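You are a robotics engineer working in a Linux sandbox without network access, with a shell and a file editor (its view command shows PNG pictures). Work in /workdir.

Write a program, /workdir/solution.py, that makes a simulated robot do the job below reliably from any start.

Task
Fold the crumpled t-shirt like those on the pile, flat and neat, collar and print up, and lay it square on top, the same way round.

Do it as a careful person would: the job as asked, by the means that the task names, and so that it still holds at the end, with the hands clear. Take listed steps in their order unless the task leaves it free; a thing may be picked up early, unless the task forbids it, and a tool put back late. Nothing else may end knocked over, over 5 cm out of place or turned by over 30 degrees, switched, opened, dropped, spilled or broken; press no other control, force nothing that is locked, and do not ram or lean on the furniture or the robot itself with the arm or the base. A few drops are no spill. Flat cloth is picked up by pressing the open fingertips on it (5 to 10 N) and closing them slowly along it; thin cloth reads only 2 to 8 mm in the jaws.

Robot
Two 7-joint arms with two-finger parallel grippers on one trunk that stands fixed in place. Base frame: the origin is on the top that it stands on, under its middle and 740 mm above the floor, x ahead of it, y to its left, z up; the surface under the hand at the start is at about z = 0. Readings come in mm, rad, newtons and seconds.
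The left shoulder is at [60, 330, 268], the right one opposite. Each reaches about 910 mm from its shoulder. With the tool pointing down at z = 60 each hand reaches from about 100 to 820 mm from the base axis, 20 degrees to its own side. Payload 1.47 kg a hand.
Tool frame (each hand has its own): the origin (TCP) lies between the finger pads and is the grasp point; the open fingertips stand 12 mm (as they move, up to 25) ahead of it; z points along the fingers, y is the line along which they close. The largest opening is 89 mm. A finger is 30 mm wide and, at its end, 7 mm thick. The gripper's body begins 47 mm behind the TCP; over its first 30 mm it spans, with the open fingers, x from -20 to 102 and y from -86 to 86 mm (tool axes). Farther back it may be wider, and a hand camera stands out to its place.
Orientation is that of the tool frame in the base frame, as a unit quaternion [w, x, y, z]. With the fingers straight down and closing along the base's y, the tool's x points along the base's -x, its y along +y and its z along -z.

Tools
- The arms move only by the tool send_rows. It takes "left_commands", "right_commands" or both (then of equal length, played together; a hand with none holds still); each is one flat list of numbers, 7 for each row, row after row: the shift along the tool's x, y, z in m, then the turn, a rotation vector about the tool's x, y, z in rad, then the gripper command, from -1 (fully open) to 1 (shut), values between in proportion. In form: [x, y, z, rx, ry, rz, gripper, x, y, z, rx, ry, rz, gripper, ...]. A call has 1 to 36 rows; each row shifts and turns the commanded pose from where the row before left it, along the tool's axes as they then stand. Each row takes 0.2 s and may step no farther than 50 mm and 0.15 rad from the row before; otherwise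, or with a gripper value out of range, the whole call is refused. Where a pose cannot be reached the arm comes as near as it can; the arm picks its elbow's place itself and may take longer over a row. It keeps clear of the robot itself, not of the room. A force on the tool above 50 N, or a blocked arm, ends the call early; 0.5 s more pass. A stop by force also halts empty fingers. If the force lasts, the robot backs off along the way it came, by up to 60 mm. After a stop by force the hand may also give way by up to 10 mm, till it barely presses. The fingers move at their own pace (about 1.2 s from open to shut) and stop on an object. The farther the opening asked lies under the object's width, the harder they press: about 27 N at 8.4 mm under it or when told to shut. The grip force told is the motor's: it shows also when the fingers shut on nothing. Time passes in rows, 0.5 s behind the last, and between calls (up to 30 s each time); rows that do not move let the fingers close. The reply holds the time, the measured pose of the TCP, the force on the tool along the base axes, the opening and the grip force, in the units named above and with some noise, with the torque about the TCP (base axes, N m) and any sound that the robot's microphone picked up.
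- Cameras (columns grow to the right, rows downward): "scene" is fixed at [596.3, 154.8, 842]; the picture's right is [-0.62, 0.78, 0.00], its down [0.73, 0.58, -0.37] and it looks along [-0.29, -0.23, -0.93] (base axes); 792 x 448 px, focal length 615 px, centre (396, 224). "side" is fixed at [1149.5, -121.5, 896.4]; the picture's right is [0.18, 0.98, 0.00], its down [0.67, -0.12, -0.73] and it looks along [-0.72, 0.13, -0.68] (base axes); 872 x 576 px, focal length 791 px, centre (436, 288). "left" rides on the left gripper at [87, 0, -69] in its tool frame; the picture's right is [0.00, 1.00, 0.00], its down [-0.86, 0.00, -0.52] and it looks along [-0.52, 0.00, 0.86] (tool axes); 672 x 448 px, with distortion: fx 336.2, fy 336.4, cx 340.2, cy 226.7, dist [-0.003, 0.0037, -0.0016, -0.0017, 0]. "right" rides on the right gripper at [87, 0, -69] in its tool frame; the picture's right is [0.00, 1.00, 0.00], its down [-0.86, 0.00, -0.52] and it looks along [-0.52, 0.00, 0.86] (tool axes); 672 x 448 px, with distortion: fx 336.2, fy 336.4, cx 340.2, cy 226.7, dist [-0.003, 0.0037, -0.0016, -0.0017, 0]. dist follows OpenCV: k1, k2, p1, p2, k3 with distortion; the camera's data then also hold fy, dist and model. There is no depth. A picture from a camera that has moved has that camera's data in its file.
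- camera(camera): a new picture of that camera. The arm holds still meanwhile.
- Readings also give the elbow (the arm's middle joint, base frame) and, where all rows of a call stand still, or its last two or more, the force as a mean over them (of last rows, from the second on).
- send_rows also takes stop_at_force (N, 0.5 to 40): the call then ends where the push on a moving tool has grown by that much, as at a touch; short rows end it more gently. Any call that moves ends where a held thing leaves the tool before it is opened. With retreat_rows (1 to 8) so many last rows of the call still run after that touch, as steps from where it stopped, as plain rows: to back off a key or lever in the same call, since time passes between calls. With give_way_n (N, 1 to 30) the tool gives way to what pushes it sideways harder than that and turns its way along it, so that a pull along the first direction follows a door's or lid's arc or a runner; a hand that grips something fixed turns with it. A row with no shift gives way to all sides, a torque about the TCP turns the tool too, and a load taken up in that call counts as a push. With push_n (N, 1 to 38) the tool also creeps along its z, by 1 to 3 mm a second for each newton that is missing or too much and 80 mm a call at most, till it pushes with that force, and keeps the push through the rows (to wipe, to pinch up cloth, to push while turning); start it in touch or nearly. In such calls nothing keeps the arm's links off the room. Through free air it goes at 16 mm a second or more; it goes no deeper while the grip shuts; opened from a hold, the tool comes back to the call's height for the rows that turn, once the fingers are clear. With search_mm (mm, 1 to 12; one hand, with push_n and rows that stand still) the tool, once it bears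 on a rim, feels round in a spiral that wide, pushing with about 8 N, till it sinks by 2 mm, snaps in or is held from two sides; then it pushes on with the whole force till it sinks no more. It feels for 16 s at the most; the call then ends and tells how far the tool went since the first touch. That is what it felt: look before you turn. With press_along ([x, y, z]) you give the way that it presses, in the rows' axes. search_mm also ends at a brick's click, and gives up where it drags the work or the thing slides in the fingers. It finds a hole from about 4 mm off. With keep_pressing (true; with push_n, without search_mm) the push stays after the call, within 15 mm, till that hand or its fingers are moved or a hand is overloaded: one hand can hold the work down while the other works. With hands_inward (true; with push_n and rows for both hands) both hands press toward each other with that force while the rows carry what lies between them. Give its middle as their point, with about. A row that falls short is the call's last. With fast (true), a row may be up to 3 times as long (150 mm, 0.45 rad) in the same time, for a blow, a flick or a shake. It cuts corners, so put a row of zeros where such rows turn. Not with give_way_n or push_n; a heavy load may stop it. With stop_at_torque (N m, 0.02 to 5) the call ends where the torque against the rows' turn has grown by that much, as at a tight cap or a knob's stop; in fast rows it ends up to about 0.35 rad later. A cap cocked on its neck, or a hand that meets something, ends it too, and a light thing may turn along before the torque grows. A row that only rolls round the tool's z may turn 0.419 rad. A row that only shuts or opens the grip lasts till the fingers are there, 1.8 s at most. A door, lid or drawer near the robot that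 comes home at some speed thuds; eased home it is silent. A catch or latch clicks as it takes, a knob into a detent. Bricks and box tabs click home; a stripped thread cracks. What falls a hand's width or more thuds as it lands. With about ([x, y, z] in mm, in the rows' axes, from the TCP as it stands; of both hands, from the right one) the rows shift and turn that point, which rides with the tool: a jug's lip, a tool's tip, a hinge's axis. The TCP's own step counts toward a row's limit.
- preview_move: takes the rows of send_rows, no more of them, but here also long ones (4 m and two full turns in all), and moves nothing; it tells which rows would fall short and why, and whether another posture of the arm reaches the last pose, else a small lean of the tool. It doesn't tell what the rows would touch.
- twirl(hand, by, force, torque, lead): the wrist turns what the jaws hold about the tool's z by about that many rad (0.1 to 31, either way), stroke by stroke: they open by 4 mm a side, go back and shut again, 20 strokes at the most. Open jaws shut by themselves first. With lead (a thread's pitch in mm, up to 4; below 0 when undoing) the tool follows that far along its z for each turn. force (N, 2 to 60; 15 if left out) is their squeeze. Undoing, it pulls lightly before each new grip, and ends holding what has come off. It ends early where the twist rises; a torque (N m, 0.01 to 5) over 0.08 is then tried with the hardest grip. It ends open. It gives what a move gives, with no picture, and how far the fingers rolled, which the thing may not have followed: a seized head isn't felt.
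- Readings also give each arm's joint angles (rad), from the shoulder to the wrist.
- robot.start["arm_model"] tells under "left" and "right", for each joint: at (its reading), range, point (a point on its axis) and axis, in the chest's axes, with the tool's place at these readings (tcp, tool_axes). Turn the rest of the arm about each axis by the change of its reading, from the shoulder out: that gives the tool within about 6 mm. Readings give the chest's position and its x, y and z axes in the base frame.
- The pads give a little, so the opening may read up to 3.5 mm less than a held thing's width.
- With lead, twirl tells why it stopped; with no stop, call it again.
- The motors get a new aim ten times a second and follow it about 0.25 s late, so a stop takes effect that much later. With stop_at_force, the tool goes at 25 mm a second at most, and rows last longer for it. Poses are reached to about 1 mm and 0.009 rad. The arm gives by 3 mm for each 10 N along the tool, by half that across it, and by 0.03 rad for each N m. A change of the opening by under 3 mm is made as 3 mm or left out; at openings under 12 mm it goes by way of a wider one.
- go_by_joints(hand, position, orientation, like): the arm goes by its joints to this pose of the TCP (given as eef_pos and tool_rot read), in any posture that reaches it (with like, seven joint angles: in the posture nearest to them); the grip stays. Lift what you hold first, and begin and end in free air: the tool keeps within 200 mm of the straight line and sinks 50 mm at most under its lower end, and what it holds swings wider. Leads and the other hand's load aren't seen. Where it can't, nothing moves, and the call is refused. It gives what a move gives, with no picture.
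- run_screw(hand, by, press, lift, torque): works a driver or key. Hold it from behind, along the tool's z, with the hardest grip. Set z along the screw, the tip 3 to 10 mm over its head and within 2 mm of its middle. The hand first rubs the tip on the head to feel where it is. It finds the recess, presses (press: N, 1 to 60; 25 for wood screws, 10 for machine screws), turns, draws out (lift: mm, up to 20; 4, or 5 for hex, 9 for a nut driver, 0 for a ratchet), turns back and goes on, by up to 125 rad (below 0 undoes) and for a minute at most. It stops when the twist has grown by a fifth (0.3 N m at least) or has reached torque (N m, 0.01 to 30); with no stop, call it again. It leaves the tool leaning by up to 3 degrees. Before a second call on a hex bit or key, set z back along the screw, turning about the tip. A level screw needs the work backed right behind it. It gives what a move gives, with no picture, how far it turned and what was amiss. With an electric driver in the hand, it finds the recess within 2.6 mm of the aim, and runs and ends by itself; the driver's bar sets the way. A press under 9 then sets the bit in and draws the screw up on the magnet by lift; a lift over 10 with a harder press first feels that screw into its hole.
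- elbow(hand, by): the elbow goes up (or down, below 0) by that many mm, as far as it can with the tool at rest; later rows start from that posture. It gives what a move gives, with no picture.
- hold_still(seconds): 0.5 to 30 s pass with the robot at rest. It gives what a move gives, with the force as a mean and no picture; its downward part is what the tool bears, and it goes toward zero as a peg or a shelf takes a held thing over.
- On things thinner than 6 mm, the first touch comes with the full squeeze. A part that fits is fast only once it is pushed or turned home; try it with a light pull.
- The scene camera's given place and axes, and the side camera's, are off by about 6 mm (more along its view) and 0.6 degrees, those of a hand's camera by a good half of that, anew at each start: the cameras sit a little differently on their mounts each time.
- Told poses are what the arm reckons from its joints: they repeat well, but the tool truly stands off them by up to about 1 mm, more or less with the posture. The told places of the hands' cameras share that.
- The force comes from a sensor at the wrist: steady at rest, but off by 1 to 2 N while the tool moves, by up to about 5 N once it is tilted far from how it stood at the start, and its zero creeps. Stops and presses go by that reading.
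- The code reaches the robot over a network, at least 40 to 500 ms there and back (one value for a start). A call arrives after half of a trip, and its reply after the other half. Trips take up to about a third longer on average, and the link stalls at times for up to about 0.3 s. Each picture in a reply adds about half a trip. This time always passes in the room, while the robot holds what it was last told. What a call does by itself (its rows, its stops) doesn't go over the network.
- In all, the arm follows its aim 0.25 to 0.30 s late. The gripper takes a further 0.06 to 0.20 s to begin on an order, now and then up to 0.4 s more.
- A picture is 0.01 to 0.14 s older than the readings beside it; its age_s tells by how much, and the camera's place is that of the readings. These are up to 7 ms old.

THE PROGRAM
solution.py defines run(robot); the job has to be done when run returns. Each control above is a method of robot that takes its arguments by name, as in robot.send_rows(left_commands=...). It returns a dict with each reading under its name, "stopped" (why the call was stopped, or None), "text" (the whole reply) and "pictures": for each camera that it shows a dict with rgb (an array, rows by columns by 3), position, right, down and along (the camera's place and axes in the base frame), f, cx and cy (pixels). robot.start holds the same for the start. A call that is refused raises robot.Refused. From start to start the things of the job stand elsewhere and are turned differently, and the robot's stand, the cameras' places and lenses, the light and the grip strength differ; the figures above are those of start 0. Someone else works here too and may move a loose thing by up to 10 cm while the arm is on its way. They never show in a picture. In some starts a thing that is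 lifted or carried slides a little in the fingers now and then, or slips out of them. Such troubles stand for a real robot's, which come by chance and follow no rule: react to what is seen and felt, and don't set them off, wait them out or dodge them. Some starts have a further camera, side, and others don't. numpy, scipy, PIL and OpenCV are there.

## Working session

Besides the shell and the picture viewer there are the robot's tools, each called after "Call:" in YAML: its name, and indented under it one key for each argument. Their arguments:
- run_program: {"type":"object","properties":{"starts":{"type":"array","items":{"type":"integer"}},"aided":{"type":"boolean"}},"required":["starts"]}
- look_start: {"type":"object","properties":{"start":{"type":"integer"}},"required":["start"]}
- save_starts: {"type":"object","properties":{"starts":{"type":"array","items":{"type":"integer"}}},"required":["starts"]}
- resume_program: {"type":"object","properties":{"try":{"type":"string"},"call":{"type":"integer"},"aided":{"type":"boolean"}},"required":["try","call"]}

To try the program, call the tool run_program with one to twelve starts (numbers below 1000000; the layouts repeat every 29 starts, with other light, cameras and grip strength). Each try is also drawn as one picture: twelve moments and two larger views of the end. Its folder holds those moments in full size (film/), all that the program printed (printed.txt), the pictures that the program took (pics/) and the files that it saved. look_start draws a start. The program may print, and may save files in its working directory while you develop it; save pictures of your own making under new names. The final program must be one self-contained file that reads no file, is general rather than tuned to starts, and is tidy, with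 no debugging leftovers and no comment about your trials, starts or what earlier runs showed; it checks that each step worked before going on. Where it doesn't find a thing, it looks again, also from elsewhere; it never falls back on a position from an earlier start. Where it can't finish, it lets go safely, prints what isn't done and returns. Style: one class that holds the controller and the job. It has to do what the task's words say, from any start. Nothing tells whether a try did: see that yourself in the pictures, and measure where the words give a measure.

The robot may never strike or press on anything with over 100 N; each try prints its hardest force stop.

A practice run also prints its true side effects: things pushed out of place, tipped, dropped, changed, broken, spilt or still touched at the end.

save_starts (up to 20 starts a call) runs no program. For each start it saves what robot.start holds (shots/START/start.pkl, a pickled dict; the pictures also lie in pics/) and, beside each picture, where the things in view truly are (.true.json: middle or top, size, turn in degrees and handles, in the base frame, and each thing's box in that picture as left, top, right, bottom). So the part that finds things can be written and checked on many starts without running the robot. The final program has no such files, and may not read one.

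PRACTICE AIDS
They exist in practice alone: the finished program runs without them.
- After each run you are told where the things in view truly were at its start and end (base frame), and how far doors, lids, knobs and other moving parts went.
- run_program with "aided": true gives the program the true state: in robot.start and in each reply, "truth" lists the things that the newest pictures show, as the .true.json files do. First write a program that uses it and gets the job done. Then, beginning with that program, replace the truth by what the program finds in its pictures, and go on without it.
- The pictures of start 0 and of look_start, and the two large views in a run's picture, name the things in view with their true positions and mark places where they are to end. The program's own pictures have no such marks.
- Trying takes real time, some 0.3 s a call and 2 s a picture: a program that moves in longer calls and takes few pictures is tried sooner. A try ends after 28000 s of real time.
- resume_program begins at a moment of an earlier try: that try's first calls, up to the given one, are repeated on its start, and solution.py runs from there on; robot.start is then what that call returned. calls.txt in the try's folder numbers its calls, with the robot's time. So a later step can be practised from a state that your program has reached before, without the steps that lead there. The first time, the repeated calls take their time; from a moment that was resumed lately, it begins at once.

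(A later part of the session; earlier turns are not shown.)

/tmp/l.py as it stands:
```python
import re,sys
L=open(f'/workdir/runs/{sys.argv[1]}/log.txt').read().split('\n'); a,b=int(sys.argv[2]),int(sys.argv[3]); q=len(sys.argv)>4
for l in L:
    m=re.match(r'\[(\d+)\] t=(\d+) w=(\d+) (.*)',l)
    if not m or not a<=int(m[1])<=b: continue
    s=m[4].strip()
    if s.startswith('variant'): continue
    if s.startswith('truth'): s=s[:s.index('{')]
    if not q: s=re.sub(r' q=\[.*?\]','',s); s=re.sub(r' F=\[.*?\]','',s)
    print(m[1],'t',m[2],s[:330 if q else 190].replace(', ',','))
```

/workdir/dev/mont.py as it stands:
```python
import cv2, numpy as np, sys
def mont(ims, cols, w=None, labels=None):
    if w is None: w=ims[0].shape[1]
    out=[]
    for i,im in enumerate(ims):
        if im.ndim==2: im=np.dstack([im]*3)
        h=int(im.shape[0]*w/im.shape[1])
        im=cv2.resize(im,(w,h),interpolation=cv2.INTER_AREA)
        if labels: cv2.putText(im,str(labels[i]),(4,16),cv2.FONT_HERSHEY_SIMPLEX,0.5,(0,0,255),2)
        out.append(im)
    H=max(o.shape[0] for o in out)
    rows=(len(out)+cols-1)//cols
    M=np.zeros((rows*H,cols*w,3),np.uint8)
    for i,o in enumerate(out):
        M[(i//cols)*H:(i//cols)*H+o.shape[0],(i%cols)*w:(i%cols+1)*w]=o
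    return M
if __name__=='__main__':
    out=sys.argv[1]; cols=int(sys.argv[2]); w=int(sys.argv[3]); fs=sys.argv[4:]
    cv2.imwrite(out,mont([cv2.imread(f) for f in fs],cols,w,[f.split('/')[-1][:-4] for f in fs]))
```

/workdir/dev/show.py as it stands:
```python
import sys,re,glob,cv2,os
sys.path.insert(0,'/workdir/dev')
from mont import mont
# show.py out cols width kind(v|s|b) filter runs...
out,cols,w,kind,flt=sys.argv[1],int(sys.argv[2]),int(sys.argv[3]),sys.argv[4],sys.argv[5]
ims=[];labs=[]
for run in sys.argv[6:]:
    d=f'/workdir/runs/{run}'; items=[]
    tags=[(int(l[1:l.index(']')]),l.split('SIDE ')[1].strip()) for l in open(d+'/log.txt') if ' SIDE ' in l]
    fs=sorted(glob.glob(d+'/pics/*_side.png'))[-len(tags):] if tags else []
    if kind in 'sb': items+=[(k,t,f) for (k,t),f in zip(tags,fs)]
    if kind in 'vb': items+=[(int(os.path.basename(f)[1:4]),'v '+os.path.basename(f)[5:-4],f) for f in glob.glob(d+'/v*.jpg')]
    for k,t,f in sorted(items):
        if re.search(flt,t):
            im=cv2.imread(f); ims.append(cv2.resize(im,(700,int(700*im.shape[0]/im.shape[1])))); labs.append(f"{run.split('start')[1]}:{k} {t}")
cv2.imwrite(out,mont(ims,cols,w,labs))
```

```bash
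cd /workdir; python3 /tmp/q.py 024/3 024/28 024/41 024/45 024/77; python3 dev/show.py /tmp/a.png 4 500 b inspect 024_start3 024_start28 024_start41 024_start45 024_start77; python3 /tmp/l.py 024_start76 4 38 q | cut -c1-300
```

```text
024/3 [(-170, -121, 73), (147, -147, 41), (149, 139, 44), (-186, 123, 59)] top 86.0  [[(325, -191), '10.5deg'], -144.6]  [144.6, '-2.3deg', 1.7] slab-vs-print (40-1j) -0.6
024/28 [(-176, -126, 66), (140, -147, 48), (151, 143, 53), (-178, 134, 48)] top 87.0  [[(318, -185), '10.2deg'], -139.0]  [139.0, '-0.2deg', 1.7] slab-vs-print (44-9j) 0.1
024/41 [(-194, -106, 68), (159, -143, 45), (156, 138, 49), (-185, 127, 58)] top 84.0  [[(323, -109), '10.3deg'], -153.6]  [153.6, '-1.6deg', 3.1] slab-vs-print (38-4j) -0.0
024/45 [(-143, -154, 59), (156, -135, 51), (152, 137, 50), (-171, 122, 47)] top 83.0  [[(307, -209), '13.4deg'], -132.2]  [132.2, '2.0deg', 1.4] slab-vs-print (41-1j) -0.2
024/77 [(-154, -110, 60), (187, -128, 42), (165, 141, 55), (-175, 126, 56)] top 77.0  [[(320, -87), '13.8deg'], -148.6]  [148.6, '-1.3deg', 1.4] slab-vs-print (34-6j) -0.9
4 t 8 truth [[207,-267,2],[144,-166,2],[54,-242,1],[229,-219,1]] [89,-46,2] 
4 t 8 PRINTS [[(643,-244),'99.9deg']]
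4 t 8 FIND_PILE True
4 t 8 HEADROOM 150.0
4 t 8 ===== take_lobe
5 t 13 send  |l [153,72,435,-70,11,-29] w=88.8 F=[-0.1,0.1,-0.3] q=[0.8,-1.1,0.2,2.3,0.3,1.4,-0.3] |r [320,-314,434,4,8,1] w=88.8 F=[0.0,-0.3,0.0] q=[0.2,-0.7,-0.1,2.0,-0.1,1.7,0.1]
6 t 13 truth [[207,-267,2],[144,-166,2],[54,-242,1],[229,-219,1]] [89,-46,2] 
7 t 13 truth [[207,-267,2],[144,-166,2],[54,-242,1],[229,-219,1]] [89,-46,2] 
7 t 13 END [(111,-70),-67.7]
7 t 13 LOBE ['right',(111,-70),-67.7]
8 t 18 send  |l [379,416,469,15,30,8] w=88.8 F=[1.0,0.8,0.1] q=[0.1,-0.9,-0.2,2.2,-0.2,1.3,0.2] |r [320,-314,434,4,8,1] w=88.8 F=[-0.2,-0.1,0.0] q=[0.2,-0.7,-0.1,2.0,-0.1,1.7,0.1]
8 t 18 PINCH {'r': (111,-70)} [-67.7] {'thickness': 20}
9 t 22 send  |l [379,416,469,15,30,8] w=88.8 F=[1.0,0.8,-0.2] q=[0.1,-0.9,-0.2,2.2,-0.2,1.3,0.2] |r [111,-69,88,-68,4,-9] w=41.6 F=[0.3,0.2,0.6] q=[0.1,-1.3,1.3,2.7,1.0,1.5,1.8]
10 t 24 elbo  |l [379,416,469,15,30,8] w=88.8 F=[0.7,0.6,-0.1] q=[0.1,-0.9,-0.2,2.2,-0.2,1.3,0.2] |r [112,-69,88,-68,4,-9] w=41.6 F=[0.1,0.3,0.4] q=[0.9,-0.5,0.6,2.8,0.2,0.9,2.4]
10 t 24 ! right hand out of reach,approached as far as the arm can: row 1
11 t 25 send  |l [379,416,469,15,30,8] w=88.8 F=[0.7,0.6,0.0] q=[0.1,-0.9,-0.2,2.2,-0.2,1.3,0.2] |r [110,-70,33,-68,4,-9] w=41.6 F=[0.4,0.1,0.8] q=[0.8,-0.3,0.7,2.8,0.1,0.7,2.5]
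12 t 36 send  |l [379,416,469,15,30,8] w=88.8 F=[1.1,0.8,-0.1] q=[0.1,-0.9,-0.2,2.2,-0.2,1.3,0.2] |r [110,-68,10,-68,4,-9] w=3.6 F=[1.3,0.8,7.1] q=[0.7,-0.2,0.7,2.8,0.1,0.6,2.6]
12 t 36 ===== take_lowest
12 t 36 PLAN [0.8,[(252,42),'-84.0deg']]
13 t 44 send  |l [379,416,470,15,30,8] w=88.8 F=[0.6,0.7,-0.1] q=[0.1,-0.9,-0.2,2.2,-0.2,1.3,0.2] |r [238,161,797,70,23,63] w=3.1 F=[-1.1,1.6,-4.8] q=[1.0,-0.1,0.2,1.0,0.1,1.1,-0.0]
14 t 49 send  |l [379,416,470,15,30,8] w=88.8 F=[0.6,0.7,-0.1] q=[0.1,-0.9,-0.2,2.2,-0.2,1.3,0.2] |r [297,-384,398,-13,0,0] w=3.1 F=[-0.1,0.2,-0.3] q=[0.6,-0.8,-0.4,2.1,-0.3,1.9,0.4]
15 t 52 send  |l [218,30,368,-62,15,-27] w=88.8 F=[0.1,0.4,-0.3] q=[0.8,-1.0,0.2,2.5,0.3,1.1,-0.2] |r [297,-384,398,-13,0,0] w=3.1 F=[-0.1,0.2,-0.7] q=[0.6,-0.8,-0.4,2.1,-0.3,1.9,0.4]
16 t 52 truth [[303,-60,13],[211,-98,15],[334,-308,119],[253,-422,17]] [311,-413,356] 
16 t 52 END [(248,-27),-53.5]
16 t 52 PINCH {'l': (248,-27)} [-53.5] {}
17 t 56 send  |l [247,-27,70,-54,0,0] w=42.0 F=[0.0,-0.3,0.0] q=[0.6,0.0,0.5,2.5,0.0,0.7,0.2] |r [297,-384,398,-13,0,0] w=3.1 F=[-0.1,0.5,-0.5] q=[0.6,-0.8,-0.4,2.1,-0.3,1.9,0.4]
18 t 57 send  |l [249,-28,17,-54,0,0] w=42.0 F=[-0.1,0.0,-0.1] q=[0.6,0.2,0.5,2.5,-0.2,0.5,0.3] |r [297,-384,398,-13,0,0] w=3.1 F=[-0.3,0.2,-0.5] q=[0.6,-0.8,-0.4,2.1,-0.3,1.9,0.4]
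19 t 65 send  |l [249,-30,3,-53,0,0] w=3.6 F=[-1.4,-0.6,6.8] q=[0.6,0.2,0.5,2.5,-0.2,0.5,0.3] |r [297,-384,398,-13,0,0] w=3.1 F=[0.0,0.3,-0.5] q=[0.6,-0.8,-0.4,2.1,-0.3,1.9,0.4]
19 t 65 TAKE_END (248,-27)
20 t 71 send  |l [328,357,557,6,0,0] w=3.1 F=[0.4,-0.4,-1.0] q=[0.1,-0.3,-0.1,1.2,-0.1,2.2,0.1] |r [330,-157,559,33,0,0] w=3.1 F=[-0.2,0.2,-0.4] q=[0.9,-0.1,-0.2,1.1,-0.0,2.2,0.0]
21 t 76 send  |l [327,464,558,6,0,0] w=3.1 F=[-0.2,-2.2,-0.8] q=[0.1,-0.2,-0.4,1.2,-0.1,2.2,-0.3] |r [330,-265,557,33,0,0] w=3.6 F=[0.4,2.6,-0.8] q=[0.8,-0.3,-0.4,1.2,-0.1,2.2,-0.2]
21 t 76 STRETCH 729.2
21 t 76 ===== take_tip
21 t 76 PLAN [0.7,[(444,84),'-20.0deg']]
21 t 76 PLAN [1.1,[(348,102),'-168.0deg']]
22 t 79 send  |l [670,384,489,-15,22,2] w=3.1 F=[-0.4,-0.6,-0.8] q=[0.1,0.3,-0.3,1.0,0.1,1.5,-0.4] |r [426,-291,491,12,0,0] w=3.1 F=[0.7,1.7,-0.7] q=[0.7,-0.2,-0.5,1.4,-0.1,1.9,-0.0]
23 t 79 truth [[688,343,471],[653,211,202],[527,-206,218],[474,-11,213]] [451,-279,440] 
23 t 79 SIDE take_tip hang
24 t 83 send  |l [407,481,309,-15,0,0] w=3.1 F=[-0.7,-1.9,-0.5] q=[0.1,-0.4,-0.4,2.1,-0.1,1.4,-0.5] |r [161,-196,309,12,0,0] w=3.1 F=[0.8,2.0,-0.7] q=[0.8,-1.1,0.1,2.5,0.1,1.7,0.6]
24 t 83 NOOK [291.8,352.8,120.0,5.6,0.0,0.0]
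24 t 83 NOOK [128.1,-111.4,200.0,72.7,0.0,0.0]
25 t 86 send  |l [293,351,121,6,-2,0] w=3.1 F=[-0.2,0.1,-0.3] q=[0.0,-0.8,-0.1,2.9,-0.1,1.0,0.1] |r [128,-111,201,73,0,0] w=3.1 F=[-0.1,0.2,-0.6] q=[1.2,-0.9,0.1,2.8,0.1,1.3,-0.1]
26 t 88 send  |l [293,351,120,6,-2,0] w=60.1 F=[-0.1,0.1,-0.4] q=[0.0,-0.8,-0.1,2.9,-0.1,1.0,0.1] |r [128,-111,201,73,0,0] w=3.1 F=[0.1,0.2,-0.3] q=[1.2,-0.9,0.1,2.8,0.1,1.3,-0.1]
27 t 90 send  |l [293,352,212,6,-1,0] w=60.1 F=[-0.5,-0.1,-0.3] q=[0.0,-0.9,-0.1,2.7,-0.1,1.3,0.1] |r [128,-111,201,73,0,0] w=3.1 F=[0.2,0.2,-0.1] q=[1.2,-0.9,0.1,2.8,0.1,1.3,-0.1]
28 t 92 send  |l [398,246,401,-14,30,-8] w=88.8 F=[0.3,0.4,-0.2] q=[0.2,-0.9,0.0,2.4,0.0,1.1,-0.0] |r [128,-111,201,73,0,0] w=3.1 F=[-0.1,0.3,-0.3] q=[1.2,-0.9,0.1,2.8,0.1,1.3,-0.1]
29 t 92 truth [[289,431,12],[354,309,2],[265,-131,1],[190,68,1]] [161,-117,153] 
29 t 92 END [(248,-61),144.5]
29 t 92 NOOK [307.5,-310.8,200.0,4.4,0.0,0.0]
30 t 96 send  |l [398,246,400,-14,30,-8] w=88.8 F=[0.5,0.5,-0.5] q=[0.2,-0.9,0.0,2.4,0.0,1.1,-0.0] |r [309,-310,199,5,0,0] w=3.1 F=[-0.1,0.8,-0.4] q=[0.5,-0.9,-0.3,2.7,-0.3,1.3,0.3]
31 t 99 send  |l [204,29,369,-64,13,-28] w=88.8 F=[-0.2,0.9,-0.5] q=[0.7,-1.0,0.2,2.5,0.3,1.1,-0.3] |r [309,-310,199,5,0,0] w=3.1 F=[-0.1,0.5,-0.2] q=[0.5,-0.9,-0.3,2.7,-0.3,1.3,0.3]
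32 t 99 truth [[219,302,22],[318,205,2],[363,-241,1],[237,-75,1]] [320,-313,143] 
32 t 99 END [(344,-266),155.2]
32 t 99 PINCH {'l': (344,-266)} [155.2] {}
32 t 99 GAP -4
33 t 103 send  |l [345,-265,79,-25,27,-12] w=42.0 F=[0.1,0.7,1.8] q=[0.6,0.7,0.7,1.7,-1.3,0.8,1.6] |r [308,-310,198,5,0,0] w=3.1 F=[0.4,0.3,-2.8] q=[0.5,-0.9,-0.3,2.7,-0.3,1.3,0.3]
33 t 103 GAP 6
34 t 104 send stopped in row 2 (right hand): the force on the tool passed its limit  |l [342,-270,72,-25,28,-13] w=41.6 F=[-1.9,1.1,1.1] q=[0.6,0.7,0.7,1.7,-1.3,0.8,1.6] |r [308,-310,199,5,0,0] w=1.7 F=[0.4,0.5,-0.2] q=[0.5,-0.9,-0.3,2.7,-0.3,1.3,0.3]
34 t 104 FAILED a move was stopped: stopped in row 2 (right hand): the force on the tool passed its limit at 50 N (the readings are from after the stop); the commanded pose is now the measured one
35 t 104 truth [[211,239,23],[319,153,2],[384,-285,1],[254,-127,1]] [332,-395,2] 
35 t 104 SIDE take_tip failed
35 t 104 ===== recover
35 t 104 ===== get_clear
36 t 106 send  |l [344,-267,68,-25,27,-13] w=59.6 F=[0.1,0.8,-0.4] q=[0.6,0.7,0.7,1.7,-1.3,0.8,1.6] |r [308,-310,198,5,0,0] w=0.0 F=[0.0,0.2,0.1] q=[0.5,-0.9,-0.3,2.7,-0.3,1.3,0.3]
36 t 106 DETOUR {'l': [[344.4,-250.6,111.9,-24.6,27.5,-12.7],[344.4,-233.9,156.0,-24.6,27.5,-12.7],[344.4,-217.3,200.0,-24.6,27.5,-12.7]],'r': [[307.8,-359.8,200.0,4.7,0.1,0.0],[307.8,-359.8,200.0,4.7,0.1,0.0],[307.8,-359.8,200.0,4.7,0.1,0.0]]} 0.24
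36 t 106 GAP 10
37 t 109 send  |l [344,-216,200,-25,27,-13] w=59.6 F=[0.3,0.8,-0.4] q=[0.4,0.4,0.9,1.9,-0.9,0.9,1.4] |r [308,-359,199,5,0,0] w=0.0 F=[-0.1,0.4,0.0] q=[0.4,-0.9,-0.4,2.7,-0.3,1.3,0.2]
38 t 113 send  |l [380,416,471,15,30,8] w=59.6 F=[1.2,0.9,-0.3] q=[0.1,-0.9,-0.1,2.2,-0.2,1.3,0.2] |r [308,-359,199,5,0,0] w=0.0 F=[0.2,0.2,0.0] q=[0.4,-0.9,-0.4,2.7,-0.3,1.3,0.2]
38 t 113 ===== take_lobe
```

View /tmp/a.png

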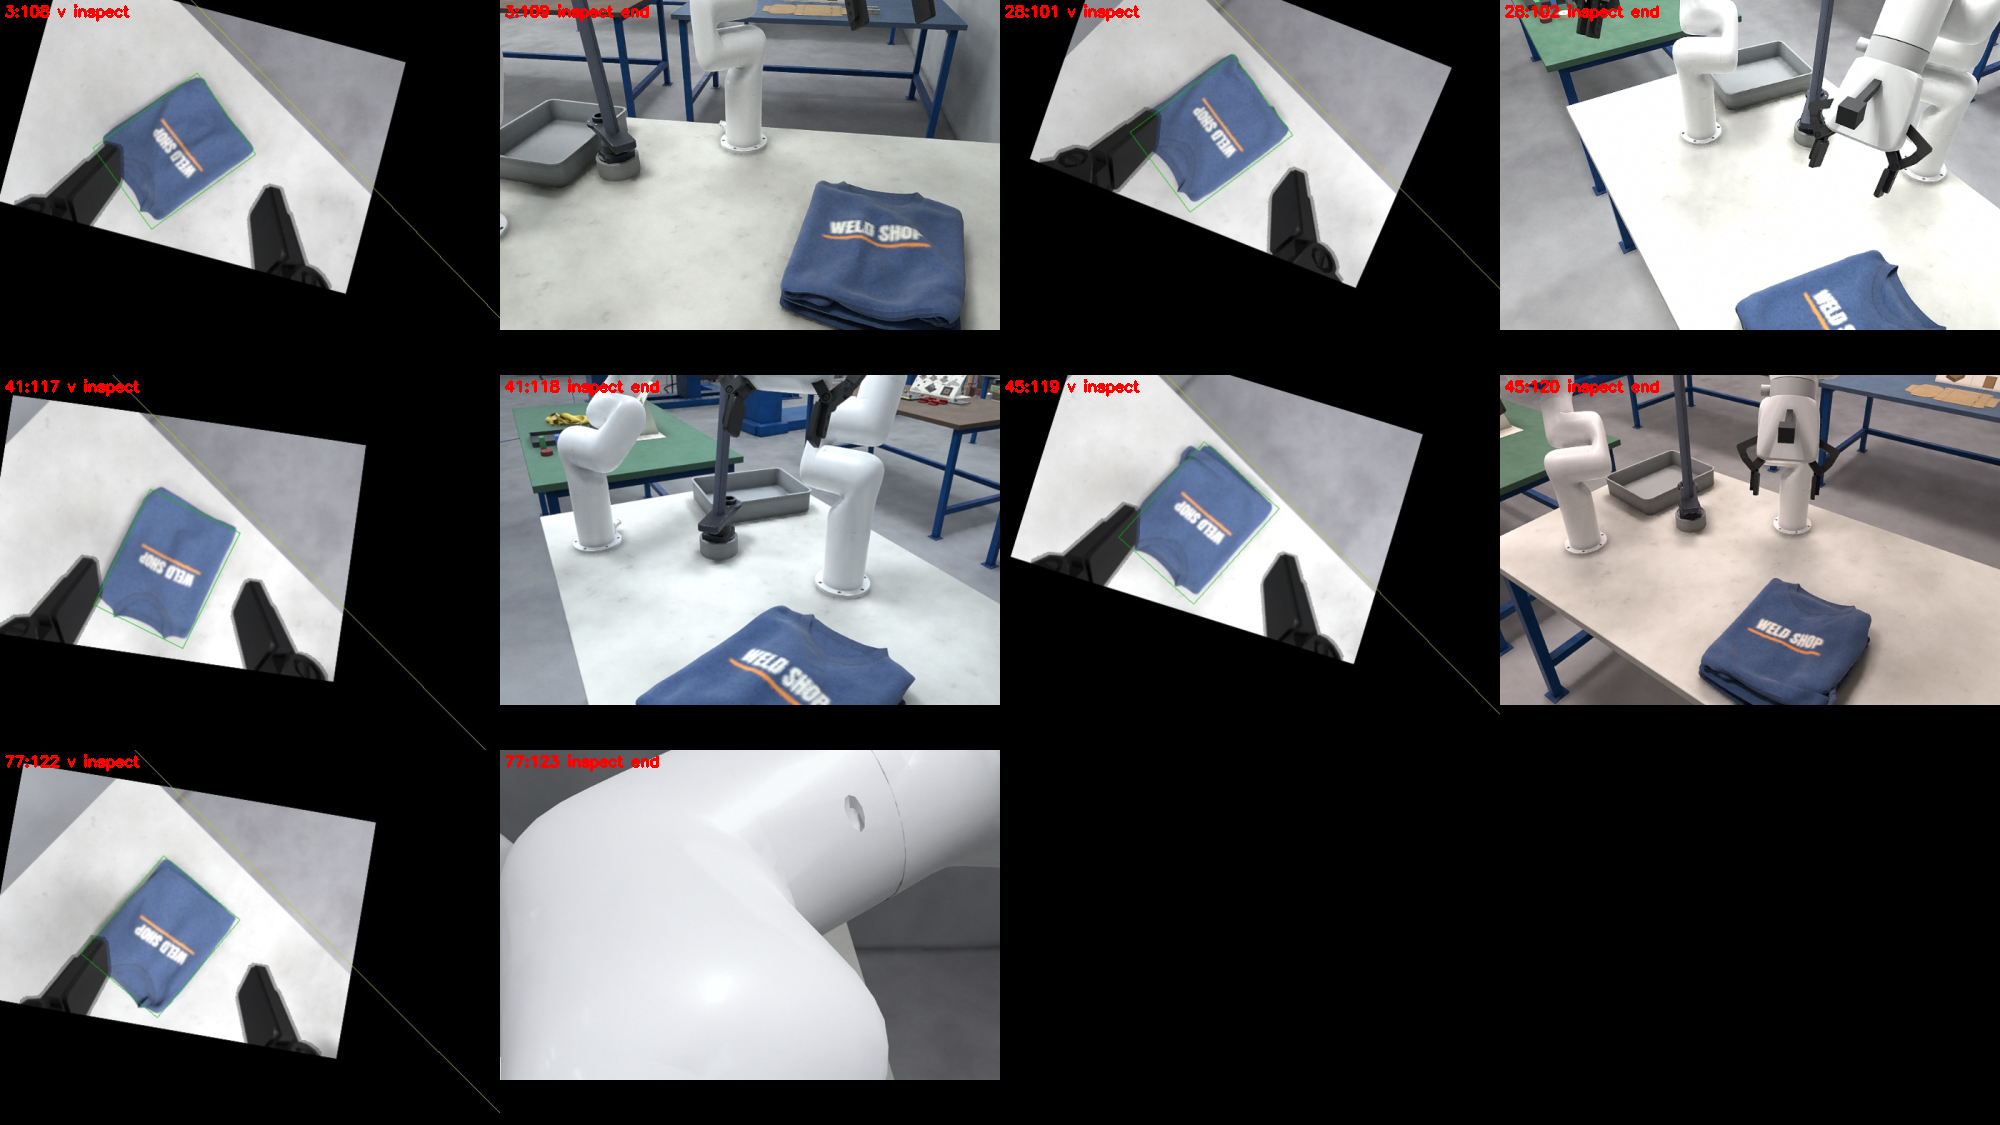

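```bash
cd /workdir; python3 dev/show.py /tmp/a.png 5 400 v "take_tip|take_lowest|take_lobe" 024_start55 024_start4 024_start76; python3 /tmp/l.py 024_start4 74 101 | cut -c1-200
```

```text
74 t 184 truth [[209,181,27],[255,0,1],[255,-350,203],[282,-184,1]] [359,-369,83] 
74 t 184 END [(317,-166),149.7]
74 t 184 PINCH {'l': (317,-166)} [149.7] {}
75 t 187 send  |l [317,-165,69,-30,0,0] w=42.4 |r [291,-350,201,-5,0,0] w=4.0
76 t 188 send  |l [317,-166,17,-30,0,0] w=42.4 |r [291,-350,201,-5,0,0] w=4.0
77 t 192 send  |l [317,-167,5,-30,0,-1] w=5.2 |r [291,-350,201,-5,0,0] w=4.0
77 t 192 TAKE_END (317,-166)
78 t 194 send  |l [317,-167,5,-30,0,-1] w=5.2 |r [291,-350,201,-5,0,0] w=59.5
78 t 194 ===== take_lowest
78 t 194 PLAN [1.1,[(330,-72),'96.0deg']]
79 t 200 send  |l [344,-197,796,-62,35,-64] w=4.4 |r [378,-416,470,-15,30,-8] w=59.5
80 t 204 send  |l [286,355,399,6,0,0] w=4.4 |r [378,-416,470,-15,30,-8] w=59.5
81 t 207 send  |l [286,355,399,6,0,0] w=4.4 |r [262,-53,368,54,19,25] w=88.8
82 t 207 truth [[175,445,2],[271,364,2],[281,351,15],[207,313,204]] [331,369,195] 
82 t 207 END [(234,341),93.8]
82 t 207 PINCH {'r': (234,341)} [93.8] {}
82 t 207 DETOUR {'r': [[233.8,341.4,71.0,93.8,0.0,0.0],[233.8,341.4,71.0,93.8,0.0,0.0],[233.8,341.4,71.0,93.8,0.0,0.0]]} 0.03
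83 t 211 send  |l [286,355,399,6,0,0] w=4.4 |r [233,342,73,94,0,0] w=42.4
84 t 212 send  |l [286,355,399,6,0,0] w=4.4 |r [234,341,16,93,0,0] w=42.4
85 t 215 send  |l [286,355,399,6,0,0] w=4.4 |r [232,343,0,94,0,0] w=0.0
86 t 218 send  |l [286,355,399,6,0,0] w=4.4 |r [232,343,1,93,0,0] w=41.6
87 t 218 send  |l [286,355,399,6,0,0] w=4.4 |r [234,352,67,94,1,2] w=53.6
88 t 220 send  |l [286,355,399,6,0,0] w=4.4 |r [234,355,17,93,1,2] w=53.6
89 t 225 send  |l [286,355,399,6,0,0] w=4.4 |r [236,357,2,93,1,3] w=0.0
90 t 227 send  |l [286,355,399,6,0,0] w=4.4 |r [236,356,2,93,1,2] w=54.3
91 t 228 send  |l [286,355,399,6,0,0] w=4.4 |r [230,363,64,94,1,5] w=66.4
92 t 230 send  |l [286,355,399,6,0,0] w=4.4 |r [232,365,16,94,1,4] w=66.4
93 t 236 send  |l [286,355,399,6,0,0] w=4.4 |r [234,368,3,93,1,5] w=1.6
93 t 236 TAKE_END (232,365)
93 t 236 DETOUR {'l': [[286.2,355.2,560.0,6.4,-0.1,-0.1],[330.0,209.5,560.0,-24.1,0.0,0.0],[330.0,209.5,560.0,-24.1,0.0,0.0]],'r': [[266.3,188.9,233.3,72.5,0.8,3.1],[298.1,9.
94 t 242 send  |l [329,209,561,-24,0,0] w=4.4 |r [334,-165,559,31,0,-1] w=1.6
95 t 246 send stopped in row 5 (right hand): the force on the tool changed by as muc |l [328,297,560,-24,0,0] w=4.4 |r [334,-252,559,31,0,0] w=1.6
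95 t 246 STRETCH 549.1
96 t 248 send  |l [328,298,561,-24,0,0] w=60.1 |r [335,-253,560,31,0,0] w=1.6
96 t 248 ===== take_lowest
96 t 248 PLAN [0.9,[(420,96),'-108.0deg']]
97 t 254 send  |l [378,415,469,15,30,7] w=60.1 |r [457,211,797,54,50,68] w=1.6
98 t 258 send  |l [378,415,469,15,30,8] w=60.1 |r [285,-313,401,4,0,0] w=1.6
99 t 260 send  |l [319,72,369,-45,22,-22] w=88.8 |r [285,-313,401,4,0,0] w=1.6
100 t 260 truth [[258,-390,9],[304,-291,369],[393,-140,2],[396,84,6]] [441,60,3] 
100 t 260 END [(325,76),-64.6]
100 t 260 PINCH {'l': (325,76)} [-64.6] {}
101 t 263 send  |l [327,76,70,-64,0,0] w=42.0 |r [285,-313,401,4,0,0] w=1.6
101 t 263 Traceback (most recent call last):
```

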